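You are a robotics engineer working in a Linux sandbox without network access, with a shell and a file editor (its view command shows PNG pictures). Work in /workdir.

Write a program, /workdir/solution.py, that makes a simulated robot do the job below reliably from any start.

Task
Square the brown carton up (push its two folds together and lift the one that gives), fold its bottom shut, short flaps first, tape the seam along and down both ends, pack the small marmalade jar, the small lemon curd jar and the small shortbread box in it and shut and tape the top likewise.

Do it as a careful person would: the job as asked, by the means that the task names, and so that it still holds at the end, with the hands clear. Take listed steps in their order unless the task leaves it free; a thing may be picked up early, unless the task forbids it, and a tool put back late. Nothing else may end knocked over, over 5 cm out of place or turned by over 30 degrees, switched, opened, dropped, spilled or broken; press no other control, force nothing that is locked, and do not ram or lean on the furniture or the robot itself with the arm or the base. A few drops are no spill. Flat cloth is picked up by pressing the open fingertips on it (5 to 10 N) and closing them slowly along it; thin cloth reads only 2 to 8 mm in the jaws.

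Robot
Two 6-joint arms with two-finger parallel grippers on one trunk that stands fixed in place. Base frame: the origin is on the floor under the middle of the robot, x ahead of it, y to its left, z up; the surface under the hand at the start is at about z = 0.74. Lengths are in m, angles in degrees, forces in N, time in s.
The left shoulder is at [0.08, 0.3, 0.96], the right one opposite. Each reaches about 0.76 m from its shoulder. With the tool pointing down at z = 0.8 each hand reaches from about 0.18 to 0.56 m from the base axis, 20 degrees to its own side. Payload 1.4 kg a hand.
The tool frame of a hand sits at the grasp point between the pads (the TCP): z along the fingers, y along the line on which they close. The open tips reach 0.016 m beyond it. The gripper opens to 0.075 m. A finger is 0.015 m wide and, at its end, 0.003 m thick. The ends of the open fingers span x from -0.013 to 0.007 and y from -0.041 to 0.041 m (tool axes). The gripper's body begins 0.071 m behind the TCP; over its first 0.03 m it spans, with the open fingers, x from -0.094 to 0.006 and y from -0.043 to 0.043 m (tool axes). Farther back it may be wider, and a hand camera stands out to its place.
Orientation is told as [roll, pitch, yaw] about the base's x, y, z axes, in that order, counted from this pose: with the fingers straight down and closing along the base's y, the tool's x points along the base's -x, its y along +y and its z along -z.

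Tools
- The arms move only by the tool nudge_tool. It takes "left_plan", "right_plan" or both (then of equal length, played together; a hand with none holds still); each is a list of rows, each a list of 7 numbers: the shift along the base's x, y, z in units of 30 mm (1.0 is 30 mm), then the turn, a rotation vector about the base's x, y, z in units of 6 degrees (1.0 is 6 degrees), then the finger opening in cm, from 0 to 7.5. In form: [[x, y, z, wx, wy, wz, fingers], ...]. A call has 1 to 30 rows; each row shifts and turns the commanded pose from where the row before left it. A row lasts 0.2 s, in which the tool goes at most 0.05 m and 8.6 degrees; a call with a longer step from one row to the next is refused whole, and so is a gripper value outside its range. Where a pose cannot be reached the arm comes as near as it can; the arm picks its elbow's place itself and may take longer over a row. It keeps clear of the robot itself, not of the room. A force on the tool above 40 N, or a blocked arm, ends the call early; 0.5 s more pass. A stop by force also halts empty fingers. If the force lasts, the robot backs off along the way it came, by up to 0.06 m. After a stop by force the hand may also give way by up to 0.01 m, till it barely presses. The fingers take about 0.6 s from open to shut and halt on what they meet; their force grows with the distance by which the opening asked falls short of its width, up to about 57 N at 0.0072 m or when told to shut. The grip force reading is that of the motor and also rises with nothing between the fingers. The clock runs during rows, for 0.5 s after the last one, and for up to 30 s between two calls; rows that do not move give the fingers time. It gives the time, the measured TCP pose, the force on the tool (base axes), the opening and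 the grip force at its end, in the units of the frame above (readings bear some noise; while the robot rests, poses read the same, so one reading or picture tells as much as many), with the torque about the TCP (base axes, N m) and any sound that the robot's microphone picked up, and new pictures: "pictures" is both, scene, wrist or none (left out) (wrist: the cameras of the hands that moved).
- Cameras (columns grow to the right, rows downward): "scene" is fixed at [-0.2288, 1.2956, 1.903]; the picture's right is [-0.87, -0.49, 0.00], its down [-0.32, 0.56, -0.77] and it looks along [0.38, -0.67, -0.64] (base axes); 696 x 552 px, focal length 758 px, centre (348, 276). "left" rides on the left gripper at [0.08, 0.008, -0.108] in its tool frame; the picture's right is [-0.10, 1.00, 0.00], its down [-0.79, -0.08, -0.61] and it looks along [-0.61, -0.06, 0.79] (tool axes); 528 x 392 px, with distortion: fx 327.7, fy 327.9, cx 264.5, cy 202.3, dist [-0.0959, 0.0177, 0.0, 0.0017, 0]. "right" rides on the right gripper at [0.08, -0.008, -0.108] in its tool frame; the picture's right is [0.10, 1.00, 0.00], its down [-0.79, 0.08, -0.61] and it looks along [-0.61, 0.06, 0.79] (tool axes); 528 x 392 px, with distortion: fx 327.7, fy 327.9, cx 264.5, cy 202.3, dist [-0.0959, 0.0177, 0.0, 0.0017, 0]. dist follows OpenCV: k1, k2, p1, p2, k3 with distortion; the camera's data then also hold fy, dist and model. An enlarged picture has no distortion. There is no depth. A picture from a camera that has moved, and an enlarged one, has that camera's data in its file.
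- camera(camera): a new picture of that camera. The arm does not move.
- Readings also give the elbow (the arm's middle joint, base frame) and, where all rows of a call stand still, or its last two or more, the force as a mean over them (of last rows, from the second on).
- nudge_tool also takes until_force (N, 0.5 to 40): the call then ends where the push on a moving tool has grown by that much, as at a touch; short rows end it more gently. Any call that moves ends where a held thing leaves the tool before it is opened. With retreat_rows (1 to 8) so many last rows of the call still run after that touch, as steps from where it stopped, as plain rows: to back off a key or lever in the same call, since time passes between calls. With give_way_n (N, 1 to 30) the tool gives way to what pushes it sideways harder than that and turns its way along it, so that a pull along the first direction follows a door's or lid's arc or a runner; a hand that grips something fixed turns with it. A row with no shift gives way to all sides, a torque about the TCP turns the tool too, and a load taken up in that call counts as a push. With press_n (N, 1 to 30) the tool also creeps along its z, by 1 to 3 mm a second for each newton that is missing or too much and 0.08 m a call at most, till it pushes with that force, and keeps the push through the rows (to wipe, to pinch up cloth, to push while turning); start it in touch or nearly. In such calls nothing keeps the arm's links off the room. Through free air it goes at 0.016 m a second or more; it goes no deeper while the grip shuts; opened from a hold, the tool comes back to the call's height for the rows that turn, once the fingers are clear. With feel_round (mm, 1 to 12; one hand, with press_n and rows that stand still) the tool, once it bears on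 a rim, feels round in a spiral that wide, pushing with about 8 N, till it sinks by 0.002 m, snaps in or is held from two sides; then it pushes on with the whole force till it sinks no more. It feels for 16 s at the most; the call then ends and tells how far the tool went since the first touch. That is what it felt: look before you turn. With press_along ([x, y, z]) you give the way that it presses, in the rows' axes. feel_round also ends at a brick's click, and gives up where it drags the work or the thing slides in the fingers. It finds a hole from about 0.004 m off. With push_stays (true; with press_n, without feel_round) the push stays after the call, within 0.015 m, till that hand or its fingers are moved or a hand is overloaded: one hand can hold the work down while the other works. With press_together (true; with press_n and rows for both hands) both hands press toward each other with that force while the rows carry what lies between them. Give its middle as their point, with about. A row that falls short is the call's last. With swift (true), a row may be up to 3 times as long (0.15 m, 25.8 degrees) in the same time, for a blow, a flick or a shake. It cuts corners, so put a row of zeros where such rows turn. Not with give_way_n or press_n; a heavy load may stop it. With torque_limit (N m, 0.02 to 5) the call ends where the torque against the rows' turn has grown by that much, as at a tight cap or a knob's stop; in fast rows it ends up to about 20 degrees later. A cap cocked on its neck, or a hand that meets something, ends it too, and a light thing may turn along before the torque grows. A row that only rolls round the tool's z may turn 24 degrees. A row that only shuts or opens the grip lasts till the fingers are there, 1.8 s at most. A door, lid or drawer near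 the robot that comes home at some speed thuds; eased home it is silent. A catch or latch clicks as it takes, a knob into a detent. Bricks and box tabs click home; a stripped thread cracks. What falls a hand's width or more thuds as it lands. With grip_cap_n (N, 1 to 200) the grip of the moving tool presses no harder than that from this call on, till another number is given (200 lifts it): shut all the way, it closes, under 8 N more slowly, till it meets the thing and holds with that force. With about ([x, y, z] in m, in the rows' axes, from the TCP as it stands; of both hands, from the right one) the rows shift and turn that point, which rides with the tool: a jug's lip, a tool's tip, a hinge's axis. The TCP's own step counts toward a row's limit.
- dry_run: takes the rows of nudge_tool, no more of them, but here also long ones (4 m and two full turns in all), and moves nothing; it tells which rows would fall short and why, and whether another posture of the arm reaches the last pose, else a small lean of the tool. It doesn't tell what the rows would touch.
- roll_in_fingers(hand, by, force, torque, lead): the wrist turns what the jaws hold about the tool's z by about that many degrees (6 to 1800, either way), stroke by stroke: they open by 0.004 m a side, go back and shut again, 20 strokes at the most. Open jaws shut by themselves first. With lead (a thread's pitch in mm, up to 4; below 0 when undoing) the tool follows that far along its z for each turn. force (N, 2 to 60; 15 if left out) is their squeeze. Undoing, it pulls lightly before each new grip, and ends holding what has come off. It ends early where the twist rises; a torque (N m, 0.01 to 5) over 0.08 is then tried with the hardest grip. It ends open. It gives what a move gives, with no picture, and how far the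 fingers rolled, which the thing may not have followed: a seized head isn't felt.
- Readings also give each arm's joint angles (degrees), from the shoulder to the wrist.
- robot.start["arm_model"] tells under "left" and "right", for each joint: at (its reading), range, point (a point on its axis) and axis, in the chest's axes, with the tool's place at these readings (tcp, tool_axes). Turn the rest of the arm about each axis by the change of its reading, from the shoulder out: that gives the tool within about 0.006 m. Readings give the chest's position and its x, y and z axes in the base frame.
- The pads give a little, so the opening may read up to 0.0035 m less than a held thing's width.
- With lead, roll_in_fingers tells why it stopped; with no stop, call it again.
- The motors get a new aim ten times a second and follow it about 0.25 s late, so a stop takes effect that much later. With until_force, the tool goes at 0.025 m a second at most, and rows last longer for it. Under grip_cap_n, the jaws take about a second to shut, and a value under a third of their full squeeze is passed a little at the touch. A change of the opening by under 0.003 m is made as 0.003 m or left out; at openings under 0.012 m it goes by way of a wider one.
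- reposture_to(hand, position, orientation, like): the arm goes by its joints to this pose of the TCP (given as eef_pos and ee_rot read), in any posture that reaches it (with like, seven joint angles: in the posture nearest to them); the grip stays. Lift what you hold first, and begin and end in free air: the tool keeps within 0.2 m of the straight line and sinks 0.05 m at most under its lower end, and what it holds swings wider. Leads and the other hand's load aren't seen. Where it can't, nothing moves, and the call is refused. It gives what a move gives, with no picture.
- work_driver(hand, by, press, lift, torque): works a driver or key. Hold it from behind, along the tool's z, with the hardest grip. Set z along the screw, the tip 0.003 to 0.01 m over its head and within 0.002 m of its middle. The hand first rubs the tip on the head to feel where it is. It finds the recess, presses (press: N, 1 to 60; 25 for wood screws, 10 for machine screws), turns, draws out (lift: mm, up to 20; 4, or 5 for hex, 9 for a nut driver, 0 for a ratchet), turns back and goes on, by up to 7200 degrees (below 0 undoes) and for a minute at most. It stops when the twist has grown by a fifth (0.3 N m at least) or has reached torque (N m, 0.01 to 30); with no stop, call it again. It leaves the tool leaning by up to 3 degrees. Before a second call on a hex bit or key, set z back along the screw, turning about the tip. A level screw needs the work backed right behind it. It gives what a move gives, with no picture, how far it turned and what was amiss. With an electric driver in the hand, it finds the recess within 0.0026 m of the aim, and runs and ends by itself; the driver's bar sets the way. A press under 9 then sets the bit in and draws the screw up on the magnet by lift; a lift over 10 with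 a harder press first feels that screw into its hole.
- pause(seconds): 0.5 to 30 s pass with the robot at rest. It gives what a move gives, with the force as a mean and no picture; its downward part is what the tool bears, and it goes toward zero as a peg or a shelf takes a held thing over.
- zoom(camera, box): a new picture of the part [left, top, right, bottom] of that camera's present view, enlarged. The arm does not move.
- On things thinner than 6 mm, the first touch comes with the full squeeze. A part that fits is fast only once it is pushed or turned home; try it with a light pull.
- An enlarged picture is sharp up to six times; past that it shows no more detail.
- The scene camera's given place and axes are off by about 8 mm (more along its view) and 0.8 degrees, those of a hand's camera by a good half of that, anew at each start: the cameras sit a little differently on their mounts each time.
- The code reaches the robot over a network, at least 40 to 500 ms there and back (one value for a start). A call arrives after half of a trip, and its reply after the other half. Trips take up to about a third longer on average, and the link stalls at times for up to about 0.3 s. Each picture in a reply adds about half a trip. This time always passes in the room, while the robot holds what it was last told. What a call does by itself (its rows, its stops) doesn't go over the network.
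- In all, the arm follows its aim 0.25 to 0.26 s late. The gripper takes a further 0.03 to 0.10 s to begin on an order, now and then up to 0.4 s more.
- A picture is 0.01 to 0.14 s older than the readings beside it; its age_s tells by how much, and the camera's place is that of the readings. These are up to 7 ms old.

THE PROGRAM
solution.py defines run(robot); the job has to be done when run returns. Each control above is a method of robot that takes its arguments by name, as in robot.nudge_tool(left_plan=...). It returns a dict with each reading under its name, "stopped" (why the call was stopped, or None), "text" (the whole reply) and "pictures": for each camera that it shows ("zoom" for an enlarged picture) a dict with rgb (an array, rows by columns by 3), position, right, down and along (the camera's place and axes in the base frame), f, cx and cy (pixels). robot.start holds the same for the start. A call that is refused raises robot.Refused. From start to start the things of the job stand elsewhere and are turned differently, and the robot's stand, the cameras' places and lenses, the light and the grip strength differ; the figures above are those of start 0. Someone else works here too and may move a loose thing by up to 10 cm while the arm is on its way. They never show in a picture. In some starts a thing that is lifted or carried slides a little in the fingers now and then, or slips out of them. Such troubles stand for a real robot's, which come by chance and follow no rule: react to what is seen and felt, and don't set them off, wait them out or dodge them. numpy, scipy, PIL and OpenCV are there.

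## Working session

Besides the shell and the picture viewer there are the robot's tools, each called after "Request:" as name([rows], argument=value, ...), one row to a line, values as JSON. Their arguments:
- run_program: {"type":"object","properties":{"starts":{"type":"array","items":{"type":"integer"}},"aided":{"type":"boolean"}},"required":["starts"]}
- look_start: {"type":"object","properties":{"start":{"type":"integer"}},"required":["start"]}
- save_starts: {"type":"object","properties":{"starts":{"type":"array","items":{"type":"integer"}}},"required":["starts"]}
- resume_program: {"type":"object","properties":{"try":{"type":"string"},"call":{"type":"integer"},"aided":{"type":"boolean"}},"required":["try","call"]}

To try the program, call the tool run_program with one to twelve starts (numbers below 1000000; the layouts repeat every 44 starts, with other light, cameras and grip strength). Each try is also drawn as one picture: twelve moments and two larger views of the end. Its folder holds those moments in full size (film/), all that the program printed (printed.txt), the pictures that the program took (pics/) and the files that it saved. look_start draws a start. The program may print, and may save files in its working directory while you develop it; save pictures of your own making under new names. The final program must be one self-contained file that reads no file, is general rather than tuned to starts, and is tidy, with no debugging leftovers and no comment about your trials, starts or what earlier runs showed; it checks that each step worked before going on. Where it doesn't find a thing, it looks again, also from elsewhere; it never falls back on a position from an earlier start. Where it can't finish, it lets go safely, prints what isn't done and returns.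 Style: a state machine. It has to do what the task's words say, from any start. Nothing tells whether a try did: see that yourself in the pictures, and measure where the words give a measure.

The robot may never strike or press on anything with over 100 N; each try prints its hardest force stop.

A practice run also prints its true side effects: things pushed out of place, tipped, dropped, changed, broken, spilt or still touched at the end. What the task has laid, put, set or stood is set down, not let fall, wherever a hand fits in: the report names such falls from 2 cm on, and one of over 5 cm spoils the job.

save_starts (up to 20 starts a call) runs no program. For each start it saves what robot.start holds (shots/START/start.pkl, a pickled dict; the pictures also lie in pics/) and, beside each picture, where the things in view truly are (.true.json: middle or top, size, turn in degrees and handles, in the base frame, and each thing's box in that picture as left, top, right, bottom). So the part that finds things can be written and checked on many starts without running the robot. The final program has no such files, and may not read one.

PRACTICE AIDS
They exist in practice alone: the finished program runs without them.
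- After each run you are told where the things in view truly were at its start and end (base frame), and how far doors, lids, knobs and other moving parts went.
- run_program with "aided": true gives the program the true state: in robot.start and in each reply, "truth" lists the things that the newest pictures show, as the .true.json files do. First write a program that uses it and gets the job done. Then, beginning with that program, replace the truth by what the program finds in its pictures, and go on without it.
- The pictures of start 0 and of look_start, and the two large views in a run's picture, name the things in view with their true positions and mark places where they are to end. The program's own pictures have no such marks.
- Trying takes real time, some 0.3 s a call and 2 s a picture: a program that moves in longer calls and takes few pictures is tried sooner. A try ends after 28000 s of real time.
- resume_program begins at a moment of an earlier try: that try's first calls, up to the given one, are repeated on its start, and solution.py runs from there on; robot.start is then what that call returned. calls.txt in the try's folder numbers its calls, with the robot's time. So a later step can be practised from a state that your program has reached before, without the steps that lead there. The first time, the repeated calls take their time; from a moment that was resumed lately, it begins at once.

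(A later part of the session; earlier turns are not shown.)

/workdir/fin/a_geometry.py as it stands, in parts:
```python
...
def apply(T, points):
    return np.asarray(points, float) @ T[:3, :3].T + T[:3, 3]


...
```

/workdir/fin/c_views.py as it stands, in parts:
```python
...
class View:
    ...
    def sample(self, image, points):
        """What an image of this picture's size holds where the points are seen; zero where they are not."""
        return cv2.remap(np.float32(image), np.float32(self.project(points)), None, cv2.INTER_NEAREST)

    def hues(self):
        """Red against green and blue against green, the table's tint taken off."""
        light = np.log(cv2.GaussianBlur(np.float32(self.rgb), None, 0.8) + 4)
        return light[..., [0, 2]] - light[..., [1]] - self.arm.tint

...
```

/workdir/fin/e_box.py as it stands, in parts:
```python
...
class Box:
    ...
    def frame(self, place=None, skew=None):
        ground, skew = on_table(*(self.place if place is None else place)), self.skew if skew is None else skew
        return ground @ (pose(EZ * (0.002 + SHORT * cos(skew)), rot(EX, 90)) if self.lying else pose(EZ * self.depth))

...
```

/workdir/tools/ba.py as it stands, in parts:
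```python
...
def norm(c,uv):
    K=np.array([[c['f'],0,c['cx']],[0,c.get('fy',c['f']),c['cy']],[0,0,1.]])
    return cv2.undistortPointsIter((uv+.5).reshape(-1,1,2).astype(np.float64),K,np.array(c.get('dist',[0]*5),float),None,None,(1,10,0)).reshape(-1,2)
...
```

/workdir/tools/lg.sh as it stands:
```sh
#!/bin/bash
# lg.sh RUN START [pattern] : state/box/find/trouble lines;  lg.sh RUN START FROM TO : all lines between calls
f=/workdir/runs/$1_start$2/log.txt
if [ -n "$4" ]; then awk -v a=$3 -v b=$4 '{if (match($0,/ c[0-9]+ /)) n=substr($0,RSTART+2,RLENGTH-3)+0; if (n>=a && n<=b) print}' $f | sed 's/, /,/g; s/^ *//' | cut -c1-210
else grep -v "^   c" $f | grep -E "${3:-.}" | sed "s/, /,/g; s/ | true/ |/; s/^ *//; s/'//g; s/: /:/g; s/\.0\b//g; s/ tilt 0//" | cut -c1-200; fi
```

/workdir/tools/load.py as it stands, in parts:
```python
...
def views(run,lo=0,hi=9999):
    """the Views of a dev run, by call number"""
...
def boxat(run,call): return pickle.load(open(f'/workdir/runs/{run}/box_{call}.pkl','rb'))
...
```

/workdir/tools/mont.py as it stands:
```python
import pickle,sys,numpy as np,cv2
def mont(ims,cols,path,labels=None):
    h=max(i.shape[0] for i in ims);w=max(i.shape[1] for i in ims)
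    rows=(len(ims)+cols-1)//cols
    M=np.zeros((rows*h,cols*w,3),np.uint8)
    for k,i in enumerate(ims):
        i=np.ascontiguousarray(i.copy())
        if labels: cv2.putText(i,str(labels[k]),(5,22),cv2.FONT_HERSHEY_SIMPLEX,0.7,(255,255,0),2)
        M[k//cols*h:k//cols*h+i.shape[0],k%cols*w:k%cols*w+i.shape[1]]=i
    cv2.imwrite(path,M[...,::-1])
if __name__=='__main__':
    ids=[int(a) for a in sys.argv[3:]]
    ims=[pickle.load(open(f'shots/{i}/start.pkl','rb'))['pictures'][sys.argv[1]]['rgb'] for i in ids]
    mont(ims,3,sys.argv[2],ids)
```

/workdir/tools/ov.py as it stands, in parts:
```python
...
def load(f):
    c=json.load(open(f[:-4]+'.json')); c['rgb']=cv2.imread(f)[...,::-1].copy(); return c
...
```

View /workdir/view/m.png

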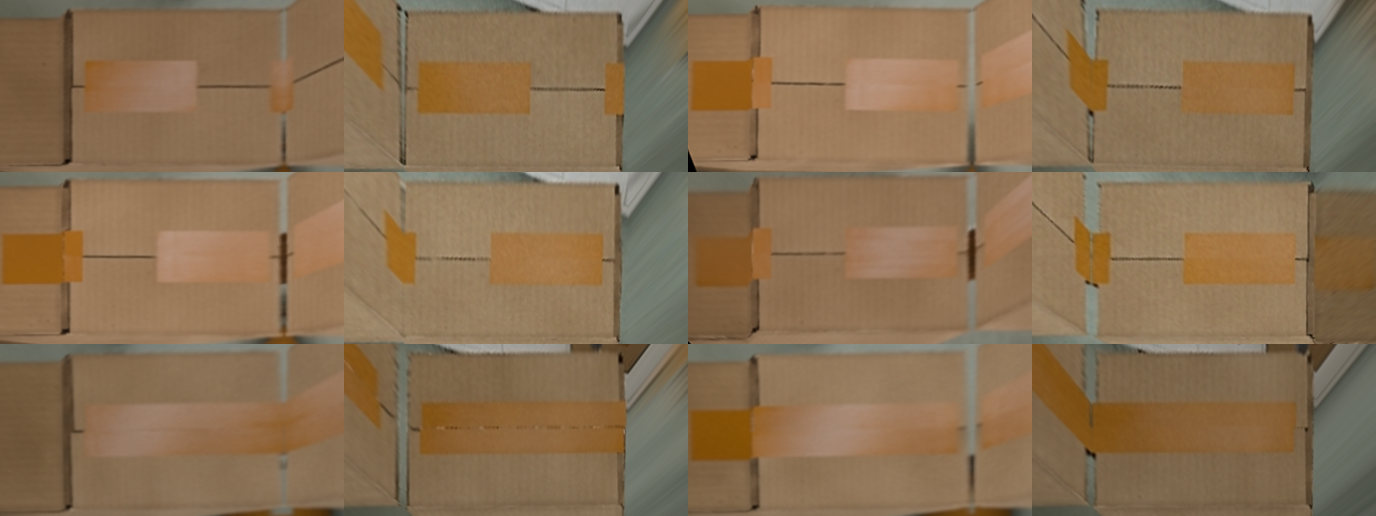

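```bash
cd /workdir; tools/lg.sh 071 1 310 325 | grep -v BOX | cut -c1-110; tools/lg.sh 071 1 336 344 | cut -c1-110;  tools/lg.sh 071 1 243 251 | cut -c1-140; tools/lg.sh 071 1 82 87 | cut -c1-140
```

```text
c310 t540 lift:1183<lift:1397 R[-2,5,1] a1 f[1,-2,4] w75 
c311 t541 settle:552<lift:1184 R[4,3,1] a2 f[0,2,4] w75 
c312 t542 settle:552<lift:1184 R[-7,1,1] a2 f[1,1,3] w75 
c313 t544 fingers:556<lift:1185 R[-9,1,1] a2 f[-2,2,4] w49 
c314 t546 lift:1191<lift:1397 R[3,-2,4] a1 f[0,2,-6] w49 
c316 t550 travel:541<pack:1741 R[0,4,0] a1 f[-9,-11,-7] w49 
c317 t550 settle:552<travel:545 R[7,2,2] a1 f[5,6,2] w49 
c318 t551 settle:552<travel:545 R[4,-1,-6] a1 f[12,11,3] w49 
c319 t554 pack:1744<<module>:74 R[-5,-7,-4] a1 f[-1,1,2] w49 
c320 t556 pack:1745<<module>:74 R[-18,-10,-6] a4 f[4,8,1] w49 
c321 t557 release:1200<pack:1746 R[-18,-10,-6] a4 f[4,9,6] w49 
c322 t558 fingers:556<release:1201 R[-11,-9,-8] a2 f[2,5,1] w59 
c323 t560 pack:1750<<module>:74 R[2,1,-6] a1 f[1,1,-4] w75 
c325 t563 travel:541<look:1068 L[0,3,-3] a3 f[-3,0,-4] w74 R[4,3,2] a2 f[0,4,6] w75 
c336 t578 travel:541<pack:1741 L[-7,-3,-15] a2 f[10,-10,2] w43 
c337 t579 settle:552<travel:545 L[-5,0,1] a1 f[0,-1,-6] w43 
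c338 t580 settle:552<travel:545 L[2,-3,3] a1 f[-3,1,-2] w43 
c339 t584 pack:1744<<module>:74 L[3,0,2] a1 f[-6,7,1] w43 
c340 t585 pack:1745<<module>:74 L[4,-4,7] a2 f[1,0,2] w43 
c341 t586 release:1200<pack:1746 L[2,-3,0] a2 f[2,1,6] w43 
c342 t587 fingers:556<release:1201 L[1,-3,-1] a2 f[1,1,4] w60 
c343 t591 pack:1750<<module>:74 L[2,-6,1] a1 f[-6,3,-2] w75 
c243 t411 settle:552<tape:1649 R[1,-1,3] a1 f[10,1,-5] w22 
c244 t413 tape:1651<<module>:74 R[1,2,3] a1 f[11,-4,-5] w22 L[-8,2,-3] a2 f[-4,3,16] w46 
c245 t419 tape:1654<<module>:74 R[4,2,-8] a1 f[-4,-7,-9] w22 L[-6,4,-3] a2 f[0,-1,18] w46 heard: rip 
c246 t421 tape:1655<<module>:74 R[5,4,1] a1 f[1,-2,7] w22 
c247 t423 tape:1656<<module>:74 R[5,3,1] a2 f[-2,-8,0] w22 
c248 t426 tape:1658<<module>:74 L[-2,-4,3] a1 f[4,-3,3] w46 
c249 t430 travel:541<tape:1660 L[0,3,4] a1 f[-6,-4,-4] w46 
c251 t438 tape:1661<<module>:74 R[4,-1,5] a1 f[1,0,1] w22 
c82 t114 travel:541<drag_flat:1421 L[-3,0,-1] a0 f[-1,1,2] w0 R[-5,-1,-5] a1 f[-10,-1,1] w0 
c83 t116 drag_flat:1422<<module>:74 L[-3,1,-1] a1 f[-2,-2,13] w0 R[-2,1,-3] a1 f[2,2,11] w0 
c84 t119 drag_flat:1423<<module>:74 L[-4,-8,-1] a2 f[3,-5,4] w0 R[-3,-6,-3] a3 f[-8,-7,9] w0 
c85 t120 drag_flat:1424<<module>:74 L[-2,-8,0] a2 f[0,-2,-4] w0 R[3,1,1] a2 f[0,-1,-5] w0 
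c86 t123 travel:541<look:1068 L[-1,4,0] a0 f[0,2,-4] w75 R[6,2,2] a1 f[6,1,2] w75 
```

```bash
cd /workdir; cat > /tmp/t.py <<'E'
exec(open('/workdir/tools/load.py').read())
np.set_printoptions(linewidth=250)
for run,cs in (('071_start1',(174,204,260)),('071_start6',(206,238))):
  V=views(run,170,379)
  for c in cs:
    B=boxat(run,c)['box']
    for k in (c-1,c):
        if k not in V: continue
        v=V[k]; P=apply(B.frame(),[[(x,y,.002) for x in np.arange(-.096,.097,.008)] for y in np.r_[-.012:.013:.003,-.056:-.043:.004,.044:.057:.004]])
        h=v.sample(v.hues(),P); d=np.median(h[:9],0)-np.median(h[9:],0); print(c,v.hand[0],(norm(d,axis=1)*100*np.sign(-d[:,1])).astype(int),v.sample(v.free,P).mean().round(2))
E
python3 /tmp/t.py
```

```text
174 r [-21 -17 -11   3  -1   0  -1  -2  -1  -2   0   0  -1  -2  -1  -2  -1  -2   0  -2  -3  -1  -2   0  -1] 0.88
204 l [  0   0  25  29  18  12   8  -6  -6  -8 -11 -12 -11 -11 -10  -3  -1  -1   0   0  -1   0   0   1  13] 1.0
204 r [ 1 71 77 72 60 48 36 34 32 30 30 32 32 33  3  0  0 -2 -1 -1 -1  0 -1 50 50] 1.0
260 l [ 54  70   1   0   0   0   0   0   0   0  -1 -10 -10 -10  -7  -6  -5  -5  -5   6   6   6   7   5   3] 1.0
260 r [69  0 -1 -1 -1  0 -1 -1 -1 15 31 30 29 28 24 24 23 25 27 33 37 40 40  0  4] 1.0
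206 l [  1   1   6  -6  -6  -7  -9 -11 -11 -11  -8  -6  -5   6   7   9   9   9  10  11  13  18  23  25  34] 1.0
206 r [ 1 46 65 46 44 37 31 28 25 28 28 22 21 20 20 21 23 25 26 29 30 31 35 43 51] 1.0
238 l [ 45  37  21  13   8  -6  -6  -9 -11 -11 -10  -9  -7  -5  -6   7   9  12  13  13  15  14  17  18   3] 1.0
238 r [93 89 76 63 54 45 40 36 32 29 28 26 24 21 19 17 16 17 20 24 27 30 38  2  1] 1.0
```

```bash
cd /workdir; wc fin/*.py; cat fin/g_job.py
```

```text
  265  1427  9419 fin/a_geometry.py
  292  1737 13896 fin/b_motion.py
  158  1242 10104 fin/c_views.py
  136   950  7349 fin/d_things.py
   90   567  5238 fin/dev.py
  158  1222  8406 fin/e_box.py
  217  1484 12401 fin/f_bench.py
  586  3512 31691 fin/g_job.py
 1902 12141 98504 total


# ---------------------------------------------------------------- the job

REST = {h: pose(vec(0.27, 0.40 * SIDE[h], 0.97), leaning(heading(20 * SIDE[h]), 0)) for h in HANDS}
FOLDING_TURN, TAPING_TURN = -85.0, -70.0
TRIES_PER_STATE, MOST_STEPS = 5, 130


class Job(Bench):
    """A state machine. Each state does one step and checks it; `next_state` picks the following one from what is then known."""

    def __init__(self, robot):
        super().__init__(robot)
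        self.setbacks = collections.Counter()
        self.spot = self.gun_home = self.pinch_frame = None
        self.unsure = False

    def run(self):
        for _ in range(MOST_STEPS):
            state = self.next_state()
            if state is None:
                break
            try:
                state()
            except (Trouble, self.robot.Refused) as trouble:
                print(f"{state.__name__}: {trouble}")
                self.setbacks[state.__name__] += 1
                self.let_go()
                if self.setbacks[state.__name__] >= TRIES_PER_STATE:
                    break
        self.let_go()
        print("Not done: " + "; ".join(self.undone()) if self.undone() else "Done.")

    def next_state(self):
        box = self.box
        if self.spot is None:
            return self.survey
        if self.unsure:
            return self.take_stock
        if box is None:
            if any(map(self.in_the_way, self.items)) or not self.gun_is_ready():
                return self.make_room
            return self.square_up if self.near(self.flat_place(), self.squaring_place(), 0.025, 7) else self.drag_flat
        if box.lying:
            return self.stand_up
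        if box.depth == LOW and len(self.packed) < len(self.items):
            return self.pack if self.near(box.place, self.folding_place(), 0.04, 15) else self.bring_back
        if all(box.taped.values()):
            if box.depth == LOW:
                return None if self.gun_is_home() else self.return_gun
            return self.roll_over if self.near(box.place, self.steering_goal(), 0.025, 7) else self.steer
        if self.holding["left"] == "seam":
            return self.tape
        if min(box.flaps["front"], box.flaps["back"]) > 75:
            return self.tape if self.near(box.place, self.steering_goal(), 0.025, 9) else self.steer
        if box.flaps["left"] < 35:
            return self.fold_left
        if box.flaps["left"] < 75 and max(box.flaps["front"], box.flaps["back"]) < 20:
            return self.crease_left
        return self.fold_long if self.holding["left"] == "flap" else self.fold_right

    def undone(self):
        box = self.box
        bottom, taped = box is not None and box.depth == LOW, box is not None and all(box.taped.values())
        steps = [("square the carton up", box is not None), ("shut and tape the bottom", bottom or taped)]
        steps += [(f"pack the {thing.name}", thing in self.packed) for thing in self.items]
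        steps += [("shut and tape the top", bottom and taped), ("put the tape gun back", self.gun_is_home())]
        return [step for step, done in steps if not done]

    # Where the work is done. All of it moves nearer where the leaflet stands close.

    def near(self, place, goal, distance, angle):
        return norm(place[:2] - goal[:2]) < distance and abs(wrap(place[2] - goal[2])) < angle

    def flat_place(self):
        return vec(*self.flat.pose[:2, 3], azimuth(self.flat.pose[:3, 0]))

    def squaring_place(self):
        return vec(min(0.415, self.spot - 0.135), 0.0, -90)

    def folding_place(self):
        return vec(min(0.37, self.spot - 0.11), 0.0, FOLDING_TURN)

    def taping_place(self):
        return vec(min(0.385, self.spot - 0.125), -0.05, TAPING_TURN)

    def steering_goal(self):
        return vec(min(0.38, self.spot - 0.135), 0.0, -90) if all(self.box.taped.values()) else self.taping_place()

    def work_zone(self):
        """The part of the table that the carton and the hands need."""
        x = self.folding_place()[0]
        blocks = [block(on_table(x, 0), (-0.3, -0.26, -0.1), (0.18, 0.31, 0.3))]
        if self.box is None:
            now, goal = self.flat_place(), self.squaring_place()
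            for share in np.linspace(0, 1, 9):
                blocks.append(block(on_table(*(now + share * wrap(goal - now))), (-0.2, -0.14, -0.1), (0.2, 0.14, 0.3)))
        return blocks

    def in_the_way(self, thing):
        return (distance_to(self.work_zone(), apply(thing.pose, thing.balls[:, :3])) - thing.balls[:, 3]).min() < 0

    def gun_is_home(self):
        return self.gun_home is None or (apart(self.gun.pose, self.gun_home)[0] < 0.035 and apart(self.gun.pose, self.gun_home)[1] < 20)

    # Getting ready

    def survey(self):
        """Look the table over, calibrate the arms by the pictures, and find everything."""
        views = self.survey_views(vec(0.01, -0.01, 0.012) * self.setbacks["survey"])
        calibrate(self.arms, views)
        for arm in self.arms.values():
            arm.goal = arm.place(self.last)
            arm.q = arm.joints(arm.goal)
        self.find_table(views)
        for thing in (self.flat, self.leaflet, self.gun, *self.items):
            if not self.search(thing, views):
                raise Trouble(f"the {thing.name} is not seen")
        self.orient_flat(views)
        self.travel(**REST)
        self.spot = self.free_reach()

    def free_reach(self):
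        """How far ahead the middle of the table is free."""
        foot = apply(self.leaflet.pose, [(0, y, 0) for y in np.linspace(-0.21, 0.21, 22)])
        return (foot[:, 0] + 1.5 * np.maximum(np.abs(foot[:, 1] + 0.02) - 0.12, 0)).min()

    def plan_item(self, thing, blocks, must_be_handy=False):
        """Move an item well clear of the blocks and the other things, if possible to where it can be taken with the fingers upright."""
        def cost(T):
            reach = norm((T[:3, 3] - shoulder(thing.hand)) * LEVEL)
            return apart(T, thing.pose)[0] + 5 * max(0, reach - 0.45) + 0.05 * (T[:3, 0] @ outward(thing.hand, T[:3, 3]))

        def places():
            return self.free_places(thing, blocks + grown(self.obstacles(thing)[:-2], 0.025), range(0, 360, 30), cost)

        grips, rolls = [item_grip(thing, pitch) for pitch in range(-20, 51, 10)], (0, 12, -12, 24, -24) if thing.period > 90 else (0,)
        return self.plan_shift(thing, grips, places, self.packing_grip(thing) if must_be_handy else None, rolls)

    def plan_gun(self, grips, next_grip, blocks):
        """Move the gun clear of the blocks to where it can be taken with the next grip, and as near as can be to the hand's own side."""
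        def cost(T):
            return apart(T, on_table(0.36, -0.42))[0] + abs(T[1, 0]) / 20 + (0.1 * abs(T[:3, 0] @ outward("right", T[:3, 3])) if regrip else 0)

        def places():
            return self.free_places(self.gun, blocks + grown(self.obstacles(self.gun)[:-2], 0.015), range(0, 360, 10), cost)

        regrip = next_grip is not grips[0]
        return self.plan_shift(self.gun, grips, places, next_grip)

    def gun_is_ready(self):
        return self.gun_home is not None and not self.in_the_way(self.gun) and self.takes(self.gun, [TAPING_GRIP])

    def make_room(self):
        """Move one thing out of the work's way. The gun changes its grip as it goes: for that it has to lie sideways to the arm."""
        def plans():
            if not self.gun_is_ready():
                yield self.plan_gun([TAPING_GRIP], TAPING_GRIP, zone)
                yield self.plan_gun(CARRYING_GRIPS, TAPING_GRIP, zone)
                yield not self.takes(self.gun, [TAPING_GRIP]) and self.plan_gun(CARRYING_GRIPS, TAPING_GRIP, [])
            for thing in sorted(filter(self.in_the_way, self.items), key=lambda t: t.pose[0, 3]):
                yield self.plan_item(thing, zone)
            for blocks in (zone, []):
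                yield self.plan_item(self.items[0], blocks + grown(self.items[0].blocks() + self.gun.blocks(), 0.04))

        zone = self.work_zone()
        self.shift(plans())

    def lift(self, thing, *way):
        super().lift(thing, *way)
        if thing is self.gun and self.gun_home is None:
            self.gun_home = thing.pose

    def drag_flat(self):
        """Slide the flat carton, under a fingertip of each hand, toward where it can be squared up."""
        self.see_flat()
        now, goal, blocks = self.flat_place(), self.squaring_place(), self.obstacles(self.flat)
        if any(map(self.in_the_way, self.items)):
            return
        turn = wrap(goal[2] - now[2])
        if abs(turn) > 50:
            goal, turn = vec(min(0.37, self.spot - 0.225), 0, 0), math.copysign(min(60, abs(turn) - 20), turn)
        shares = np.linspace(0, 1, 3 + int(abs(turn) / 12))
        paths = {}
        for hand in HANDS:
            s = SIDE[hand]
            tips = [vec(*(now + t * (goal - now))[:2], TABLE + 0.011) + s * 0.092 * heading(90 + (t - 0.5) * turn) for t in shares]
            options = [[tip(p, leaning(heading(-s * bearing), slant)) for p in tips] for bearing in (50, 70, 90, 110) for slant in (25, 35)]
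            paths[hand] = max(options, key=lambda path: min(min(self.room(hand, T, blocks, 0), joint_margin(hand, T) / 400) for T in path))

        def sliding(path):
            return [(B, 2.4 * unit(B[:3, 3] - A[:3, 3] + 1e-6) - EZ * 8) for A, B in zip(path, path[1:])] + [(path[-1], -EZ * 8)]

        self.travel(grip=0, **{h: shifted(p[0], EZ * 0.03) for h, p in paths.items()})
        self.move(step=0.012, **{h: [p[0], (p[0], -EZ * 8)] for h, p in paths.items()})
        self.move(step=0.012, **{h: sliding(p) for h, p in paths.items()})
        self.move(**{h: [p[-1], shifted(p[-1], EZ * 0.04)] for h, p in paths.items()})
        self.flat.pose = on_table(*goal[:2], now[2] + turn)
        self.see_flat()

    # Squaring up

    def square_up(self):
        """Stop the left fold with one hand, push the right fold at it with the other, and lift the right fold as it gives."""
        self.see_flat()
        if not self.near(self.flat_place(), self.squaring_place(), 0.035, 9):
            return
        frame = self.flat.pose

        def move(step=0.012, **paths):
            self.move(step=step, **{h: placed(frame, p) for h, p in paths.items()})

        def tip_at(hand):
            return tip_of(inv(frame) @ self.at(hand))

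        stop, pusher = tip(vec(-0.182, 0, 0), aim(lean(EX, 48), -EY)), tip(vec(0.19, 0, 0), aim(lean(-EX, 35), -EY))
        self.travel(grip=0, settle=0.003, left=frame @ shifted(stop, EZ * 0.025), right=frame @ shifted(pusher, EZ * 0.025))
        move(0.008, left=shifted(stop, -EZ * 0.008), right=shifted(pusher, -EZ * 0.008))
        stop, pusher = shifted(stop, EZ * tip_at("left")[2]), shifted(pusher, EZ * (tip_at("right")[2] + 0.005))
        move(left=(stop, -EZ * 8), right=pusher)
        move(0.006, right=shifted(pusher, -EX * 0.036))
        pusher = shifted(pusher, EX * (tip_at("right")[0] - 0.184) - EZ * 0.002)
        self.move(grip=0.8, rest=3, right=frame @ pusher)
        move(right=(pusher, -EZ * 4))
        move(left=(stop, EX * 3 - EZ * 8), right=(shifted(pusher, -EX * 0.004), -EX * 9 - EZ * 2))
        pusher = shifted(pusher, EX * (tip_at("right")[0] - tip_of(pusher)[0] + 0.002))

        def raised(angle, along=0.0, down=0.0):
            fold = 0.14 * vec(cos(angle), 0, sin(angle))
            return shifted(pusher, fold - vec(0.14, 0, 0.005)), -unit(fold + 0.2 * EX) * along - EZ * down

        move(left=(stop, EX * 21 - EZ * 8), right=(pusher, -EX * 25 - EZ * 2))
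        move(0.006, right=raised(12, 25))
        move(0.008, left=[(stop, EX * push - EZ * 8) for push in (10, 6)], right=[raised(20, 14), raised(30, 9)])
        move(left=(stop, EX * 3 - EZ * 8), right=[raised(40, 7), *(raised(angle, 6) for angle in (50, 60, 70, 80)), raised(88, down=6)])
        move(0.03, left=[shifted(stop, vec(-0.02, 0, 0.02)), shifted(stop, vec(-0.1, 0, 0.13))])
        move(right=[raised(angle, down=6) for angle in (98, 105, 113, 120, 128, 135)])
        move(right=[raised(125, down=3), raised(115, down=2), raised(105), shifted(raised(95)[0], EZ * 0.005), shifted(raised(80)[0], EZ * 0.05)])
        self.box = Box((*apply(frame, (-0.057, -0.0455, 0))[:2], self.flat_place()[2]), TALL, True, 10)
        self.take_stock()

    def stand_up(self):
        """Take the lying carton by its upper flap and stand it on the table, that end up."""
        box = self.box
        along, slant, tilts = ((0.045, 42, ((28, 0.02, 22), (26, 0, 20), (17, 0, 13), (8, 0, 6), (0, 0, 0))) if box.depth == TALL else
                               (0.03, 25, ((52, 0.012, 42), (40, 0.008, 30), (36, 0, 27), (24, 0, 18), (12, 0, 9), (0, 0, 0))))
        frame = box.back_frame()
        T = frame @ shifted(pinching(along, 0.045, slant, -22), -0.003 * EY)
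        self.travel(grip=6, settle=0.003, right=shifted(T, frame[:3, :3] @ vec(0.01, -0.005, 0.048)))
        self.move(step=0.015, right=T)
        self.pinch("right")
        box.lying, box.place = False, self.folding_place()
        goal = box.frame()
        edge = apply(goal, (0, -SHORT, -box.depth))
        path = [shifted(turned(goal, edge, goal[:3, 0], tilt), EZ * height) @ pinching(along, 0.045, slant, own - tilt) for tilt, height, own in tilts]
        lifted = [shifted(T, EZ * 0.03)] + [pose(T[:3, 3] + EZ * 0.1, frame[:3, :3] @ pinching(along, 0, slant, -48)[:3, :3])] * (box.depth == TALL)
        self.move(step=0.02, right=lifted + path[:-4])
        self.move(step=0.012, right=path[-4:])
        self.settle(["right"], 0.003, 1)
        self.move(right=(self.goal("right"), -EZ * 4))
        if box.depth == LOW:
            self.unpinch("right")
        self.see_box([h for h in HANDS if not self.holding[h]])

    # Folding the flaps

    def pinch(self, hand):
        if not 0.001 < self.fingers(hand, 0) < 0.006:
            self.fingers(hand, 5)
            raise Trouble(f"the {hand} hand has not got the flap")
        self.holding[hand] = "flap"

    def unpinch(self, hand, opening=6):
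        self.move(loose=True, **{hand: self.goal(hand)})
        self.fingers(hand, opening)
        self.holding[hand] = None

    def hold_back_flap(self):
        """Pinch the back flap with the right hand and draw the carton to where its flaps are folded."""
        box, hold = self.box, pinching(0.045, 0.045, 42, 0)
        T = box.back_frame() @ pinching(0.045, 0.045, 42, box.flaps["back"])
        self.travel(grip=6, settle=0.003, right=shifted(T, -0.06 * T[:3, 2]))
        self.move(step=0.02, right=T)
        self.pinch("right")
        box.place, box.flaps["back"] = self.folding_place(), 0.0
        self.move(step=0.012, deg=3, right=[(box.frame() @ hold, -EZ * 2), (box.frame() @ hold, -EZ * 4)])
< truncated lines 298-335 >
...  self.move(step=0.004, rest=2, loose=True, left=placed(frame, [creasing(150, 1), creasing(160), creasing(172)]))
        self.move(step=0.02, loose=True, left=placed(frame, [*map(creasing, (150, 130, 105)), creasing(80, aside=EZ * 0.01), creasing(80, aside=vec(-0.02, 0, 0.045))]))
        box.flaps["left"] = 90.0
        self.see_box()
        if box.flaps["left"] < 75:
            raise Trouble("the left flap springs back")

    def fold_right(self):
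        """With the left hand holding the back flap, fold the right flap in and trap it under the back flap."""
        box = self.box
        frame, first = box.back_frame(), box.flaps["back"] if box.flaps["back"] > 12 else 0.0

        def held(angle, down=5.0):
            return pinching(-0.085, 0.05, 74, angle), -EZ * down

        T = frame @ held(first)[0]
        self.travel(grip=5, settle=0.003, left=shifted(T, -0.06 * T[:3, 2]))
        self.move(step=0.02, left=T)
        self.pinch("left")
        if box.flaps["right"] < 75 or first < 25:
            box.place = self.folding_place() if not self.near(box.place, self.folding_place(), 0.02, 8) else vec(*frame[:2, 3], box.place[2])
            frame = box.frame()
            self.move(step=0.012, deg=3, left=placed(frame, [held(0, 2), held(0, 4)]))
            box.flaps["back"] = 0.0
            self.see_box(["right"])
            seen, first = box.frame(), max(0.0, box.flaps["right"] - 10)
            self.travel(grip=0, settle=0.003, right=seen @ on_short_flap("right", first, gap=0.02)[0])
            self.move(step=0.015, right=placed(seen, [on_short_flap("right", a, min(a / 15, 2 + a / 35)) for a in np.linspace(first, 100, 8)]))
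            self.move(step=0.012, left=placed(frame, [held(angle) for angle in (15, 30, 44)]))
            self.move(right=[shifted(self.goal("right"), seen[:3, :3] @ way) for way in (vec(0, -0.015, 0.03), vec(0.01, -0.015, 0.085), vec(0.07, -0.08, 0.09))])
        box.place, box.flaps["back"], box.flaps["right"] = self.taping_place(), 40.0, 88.0
        self.pinch_frame = box.frame()
        self.move(step=0.01, deg=3, left=placed(self.pinch_frame, [held(44, 2.5), held(44)]))
        self.see_box(["right"])
        if box.flaps["right"] < 60 or box.flaps["back"] < 20:
            raise Trouble("the right flap is not held down")

    def fold_long(self):
        """Fold the front flap down with the right hand, then the back flap with the left, which ends up holding both."""
        box, frame = self.box, self.box.frame()
        first = max(0.0, box.flaps["front"] - 8)
        self.travel(grip=0, settle=0.003, right=frame @ on_front_flap(first, gap=0.02)[0])
        pushes = placed(frame, [on_front_flap(a, np.interp(a, (0, 15, 30, 75, 90), (0, 3, 5, 8, 11))) for a in np.linspace(first, 90, 7)])
        hold, across = self.goal("left"), frame[:3, 1]

        def braced(T, push):
            force = -0.8 * across * (push @ across)
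            return hold, np.r_[force - EZ * 7, np.cross((tip_of(T) - tip_of(hold)) * LEVEL, force)]

        self.move(step=0.012, left=[braced(*push) for push in pushes], right=pushes)
        if self.miss("right")[2] > 0.012:
            raise Trouble("the front flap does not go down")
        eased_off = self.pinch_frame @ pinching(-0.085, 0.05, 74, 25)
        self.move(step=0.012, left=(eased_off, -EZ))
        self.unpinch("left", 3)
        self.move(left=shifted(eased_off, -0.055 * eased_off[:3, 2]))
        box.flaps.update(front=90.0, back=25.0)
        self.travel(grip=4.6, left=frame @ shifted(across_seam(22, gap=0.015), EZ * 0.02))
        self.move(left=frame @ across_seam(22, gap=0.01))
        self.settle(["left"], 0.003, 1)
        front = self.goal("right")
        left = [(across_seam(angle, -10), pushing("back", angle) * force) for angle, force in ((22, 0), (32, 2), (45, 5), (60, 7), (75, 9))]
        left += [(across_seam(90, -8), vec(0, -2, -11)), (across_seam(90), -EZ * 16)]
        right = [(front, across * force - EZ * 10) for force in (0, 0, 2, 3, 2)] + [(front, -EZ * 8)]
        self.move(step=0.012, left=placed(frame, left), right=right)
        if self.miss("left")[2] > 0.012:
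            raise Trouble("the back flap does not go down")
        self.move(right=[front, shifted(front, EZ * 0.03), shifted(front, frame[:3, :3] @ vec(0.07, -0.03, 0.05))])
        self.move(deg=3, left=(frame @ across_seam(90, slant=35), -EZ * 15))
        box.flaps["back"], self.holding["left"] = 90.0, "seam"
        self.see_box(["right"])
        if min(box.flaps["front"], box.flaps["back"]) < 70:
            raise Trouble("the long flaps are not both down")

    # Taping

    def tape(self):
        """Lay a strip up the right end and along the seam while the left hand holds the carton, and cut it beyond the left end."""
        box, gun = self.box, self.gun
        if not self.takes(gun, [TAPING_GRIP]):
            return self.make_room()
        self.lift(gun, *self.takes(gun, [TAPING_GRIP])[0])
        self.move(right=eased("right", shifted(self.goal("right"), EZ * 0.08)))
        if not self.holding["left"]:
            self.see_box(["left"])
            T = box.frame() @ tip(vec(-0.075, 0, 0.004), leaning(EX, 30))
            self.travel(grip=4.6, left=shifted(T, EZ * 0.025))
            self.move(step=0.01, left=[(T, -EZ * 2), (T, -EZ * 14)])
            self.holding["left"] = "seam"
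        frame, hold = box.frame(), self.goal("left")

        def roll(stations, braces=(), step=0.006, rest=0):
            holder = {"left": [(hold, frame[:3, 0] * force - EZ * 14) for force in braces]} if braces else {}
            self.move(step=step, rest=rest, right=placed(frame, stations), **holder)
            return apply(inv(frame) @ self.at("right") @ inv(TAPING_GRIP), ROLLER) * vec(-1, 1, 1) - EZ * 0.002

        self.travel(right=frame @ taping(-0.17, -0.03, 5)[0])
        roll([taping(-0.14, -0.052, 5)], step=0.015)
        self.settle(["right"])
        self.heard = ""
        wall = roll([taping(-0.116, -0.052, 5), taping(-0.112, -0.052, 5, 6)], (0, 3), rest=1)[0]
        if not -0.135 < wall < -0.09:
            raise Trouble("the roller does not meet the carton's end")
        roll([taping(wall - 0.003, -0.01, 8, 6), taping(wall - 0.003, 0.012, 12, 4), taping(wall + 0.012, 0.028, 15, 1), taping(wall + 0.03, 0.028, 20)], (3, 2, 0))
        top = min(roll([taping(wall + 0.03, 0.012, 22), taping(wall + 0.03, 0.012, 22, 1, 6)])[2], 0.03)
        if min(top, roll([taping(wall + 0.055, top, 30, 1, 6)])[2]) < -0.008:
            raise Trouble("the roller is not on the carton's top")
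        self.move(step=0.04, deg=8, left=[hold, *(shifted(hold, frame[:3, :3] @ way) for way in (vec(-0.03, 0, 0.02), vec(-0.16, 0, 0.06)))])
        self.holding["left"] = None
        self.travel(left=REST["left"])
        roll([taping(wall + 0.11, top, 40, 0, 6), taping(wall + 0.2, top, 45, 0, 6), taping(wall + 0.225, top, 45, 0, 2), taping(wall + 0.226, top - 0.047, 45)], step=0.008)
        for slant in (25, 10, -5):
            if "snap" not in self.heard:
                roll([taping(wall + 0.231, top - 0.047, slant)], step=0.03)
        roll([taping(0.15, 0, 15), taping(0.15, 0.07, 15), taping(-0.1, 0.09, 15)], step=0.04)
        self.set_down(gun, gun.pose)
        views = self.see_box()
        if not self.tape_seen(views):
            raise Trouble("the strip has not been laid whole")
        box.taped["right"] = True
        if not box.taped["left"]:
            box.swap_ends()

    def tape_seen(self, views):
        return "rip" in self.heard and min(self.box.flaps["front"], self.box.flaps["back"]) > 75

    def steer(self):
        """Turn and shift the shut carton by two opposite corners, as far toward its goal as one stroke goes."""
        box, goal = self.box, self.steering_goal()
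        if all(box.taped.values()) and abs(wrap(goal[2] - box.place[2])) > 90:
            box.swap_ends()
        turn = (goal[2] - box.place[2] + 120) % 360 - 120
        way, options = math.copysign(1, turn), []
        for diagonal, bearing in ((-9.6, box.place[2] + 45), (9.6, box.place[2] - 45)):
            bearing = 90 + wrap(bearing - 90, 180)
            stroke = way * np.clip(47 - way * (bearing - 90), 0, abs(turn))
            options.append((abs(stroke) - 100 * (abs(bearing - 90) > 55) - abs(bearing - 90) / 99, diagonal, bearing, stroke))
        _, diagonal, bearing, stroke = max(options)
        tall = box.depth == TALL
        end = vec(*(goal[:2] if stroke == turn else (min(0.345 if tall else 0.37, self.spot - 0.145), 0)), box.place[2] + stroke)

        def stations(hand, share, gap, height=-0.038, force=0.0):
            at = bearing + share * stroke
            foot = vec(*(box.place + share * (end - box.place))[:2], TABLE)
            return shifted(round_corner(hand, at, diagonal, box.depth + height, gap), foot), -SIDE[hand] * force * heading(at + diagonal)

        force, shares = 2.5 if tall else 4.0, np.linspace(0, 1, 3 + int(abs(stroke) / 12))
        self.travel(grip=6, **{h: stations(h, 0, 0.02, 0.02)[0] for h in HANDS})
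        self.move(**{h: stations(h, 0, 0.016) for h in HANDS})
        self.move(step=0.01, rest=1, loose=True, **{h: [stations(h, 0, 0), stations(h, 0, 0, force=force)] for h in HANDS})
        self.move(step=0.02, deg=7, loose=True, **{h: [stations(h, share, 0, force=force) for share in shares[1:]] for h in HANDS})
        self.move(step=0.02, loose=True, **{h: [stations(h, 1, 0.003), stations(h, 1, 0.016), stations(h, 1, 0.02, 0.02)] for h in HANDS})
        box.place = end
        self.see_box()

    def roll_over(self):
        """Clamp the carton between both hands and roll it away onto its back wall."""
        box = self.box
        end = vec(min(0.41, self.spot - 0.105), 0, box.place[2])

        def stations(hand, angle, gap=0.0, back=0.0, force=0.0):
            foot = on_table(*(box.place + (end - box.place) * angle / 90))
            return placed(foot, (on_end_corner(hand, angle, gap, back), SIDE[hand] * EX * force))

        self.travel(grip=6, settle=0.004, **{h: stations(h, 0, 0.016, 0.008)[0] for h in HANDS})
        self.move(step=0.01, rest=1, loose=True, **{h: [stations(h, 0), stations(h, 0, force=8)] for h in HANDS})
        self.move(step=0.015, deg=5, loose=True, **{h: [stations(h, angle, force=8) for angle in (10, 22, 35, 45, 60, 75, 90)] for h in HANDS})
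        self.move(step=0.02, deg=8, loose=True, **{h: [stations(h, 90, *off) for off in ((0.002, 0), (0.012, 0.012), (0.025, 0.05))] for h in HANDS})
        taped, self.box = box, Box((*apply(on_table(*end), -0.0125 * EY)[:2], end[2]), LOW, True)
        views = self.see_box()
        if taped.match(views)[0] > agreement(views, self.box.shape(self.box.numbers()))[0]:
            self.box = taped
            raise Trouble("the carton has not rolled over")

    # Packing

    def packing_grip(self, thing):
        return item_grip(thing, 0 if thing.period > 90 else 10)

    def pack(self):
        """Put the next item in, first fetching it nearer if it cannot be taken with the fingers upright."""
        box, thing = self.box, next(t for t in self.items if t not in self.packed)
        hand, grip = thing.hand, self.packing_grip(thing)
        ways = self.takes(thing, [grip])
        if not ways:
            return self.shift([self.plan_item(thing, [], True)])
        self.lift(thing, *ways[0])
        self.see_box([OTHER[hand]])
        places = placed(on_table(*box.place), packing_way(thing, len(self.packed) - 1))
        path = [eased(hand, T @ grip) for T in places]
        self.travel(settle=0.003, **{hand: path[0]})
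        if not self.still_held(thing):
            raise Trouble(f"the {thing.name} has slipped")
        self.move(step=0.015, **{hand: path[1:-1]})
        self.move(step=0.008, loose=True, **{hand: path[-1]})
        self.release(thing, thing.width * 100 + (1.0 if thing.period > 90 else 1.9))
        self.packed.append(thing)
        thing.pose = on_table(*places[-1][:2, 3], box.place[2]) @ pose(EZ * 0.008)
        above = eased(hand, shifted(path[0], box.frame()[:3, 1] * 0.04 * (hand == "left")))
        self.move(step=0.025, loose=True, **{hand: [shifted(path[-1], places[-1][:3, 2] * 0.04), path[1], path[0], (above, 0 * EZ, 7.5)]})
        if not self.in_carton(thing):
            self.packed.remove(thing)
            raise Trouble(f"the {thing.name} is not in the carton")

    def in_carton(self, thing):
        """Whether the thing is seen inside the carton or else, at least, nowhere on the table."""
        seen = thing.refine([self.view(thing.hand)], thing.pose)[1] > thing.least_share
        views = self.see_box()
        return seen or not self.search(thing, views + self.survey_views())

    # Ending

    def return_gun(self):
        """Put the gun back where it lay, changing the grip on the way, and see that it is there."""
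        homes = [shifted(self.gun_home, vec(x, y, 0)) for y in (0, -0.012, 0.012, -0.024) for x in (0, -0.015, 0.015)]
        self.shift([self.plan_shift(self.gun, CARRYING_GRIPS, homes.copy) or self.plan_gun([TAPING_GRIP], CARRYING_GRIPS[0], [])])
        self.find(self.gun, self.look(self.gun.pose[:3, 3], ["right"], (65, 55)), ["right"])

    def take_stock(self):
        """See afresh how the carton lies."""
        self.unsure = False
        if self.box is not None and self.box.lying and self.box.depth == TALL:
            views = self.look(self.box.middle())
            T, share = self.flat.refine(views, self.flat.pose)
            if share > 0.6 and agreement(views, [(apply(T, self.flat.parts[0][0]), "card")])[0] > self.box.match(views)[0]:
                self.flat.pose, self.box = T, None
                raise Trouble("the carton is still flat")
        if self.box is not None:
            self.see_box()

    def let_go(self):
        """Set down what the hands carry, open them and take them clear."""
        self.unsure = self.box is not None
        for hand in HANDS[::-1]:
            thing = self.holding[hand]
            for action in (self.put_by, self.withdraw, self.rise, self.withdraw):
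                try:
                    action(hand, thing)
                except (Trouble, self.robot.Refused):
                    continue
                if action == self.withdraw:
                    break

    def put_by(self, hand, thing):
        if isinstance(thing, Thing):
            if self.still_held(thing):
                self.rise(hand, thing)
                return self.set_down(thing, thing.pose)
            thing.pose = on_table(*self.at(hand)[:2, 3], azimuth(thing.pose[:3, 0]))
        self.arms[hand].carry()
        if thing:
            self.unpinch(hand)

    def rise(self, hand, _):
        self.move(loose=True, **{hand: eased(hand, shifted(self.goal(hand), EZ * 0.07))})

    def withdraw(self, hand, _):
        self.travel(**{hand: REST[hand]})


def run(robot):
    Job(robot).run()
```

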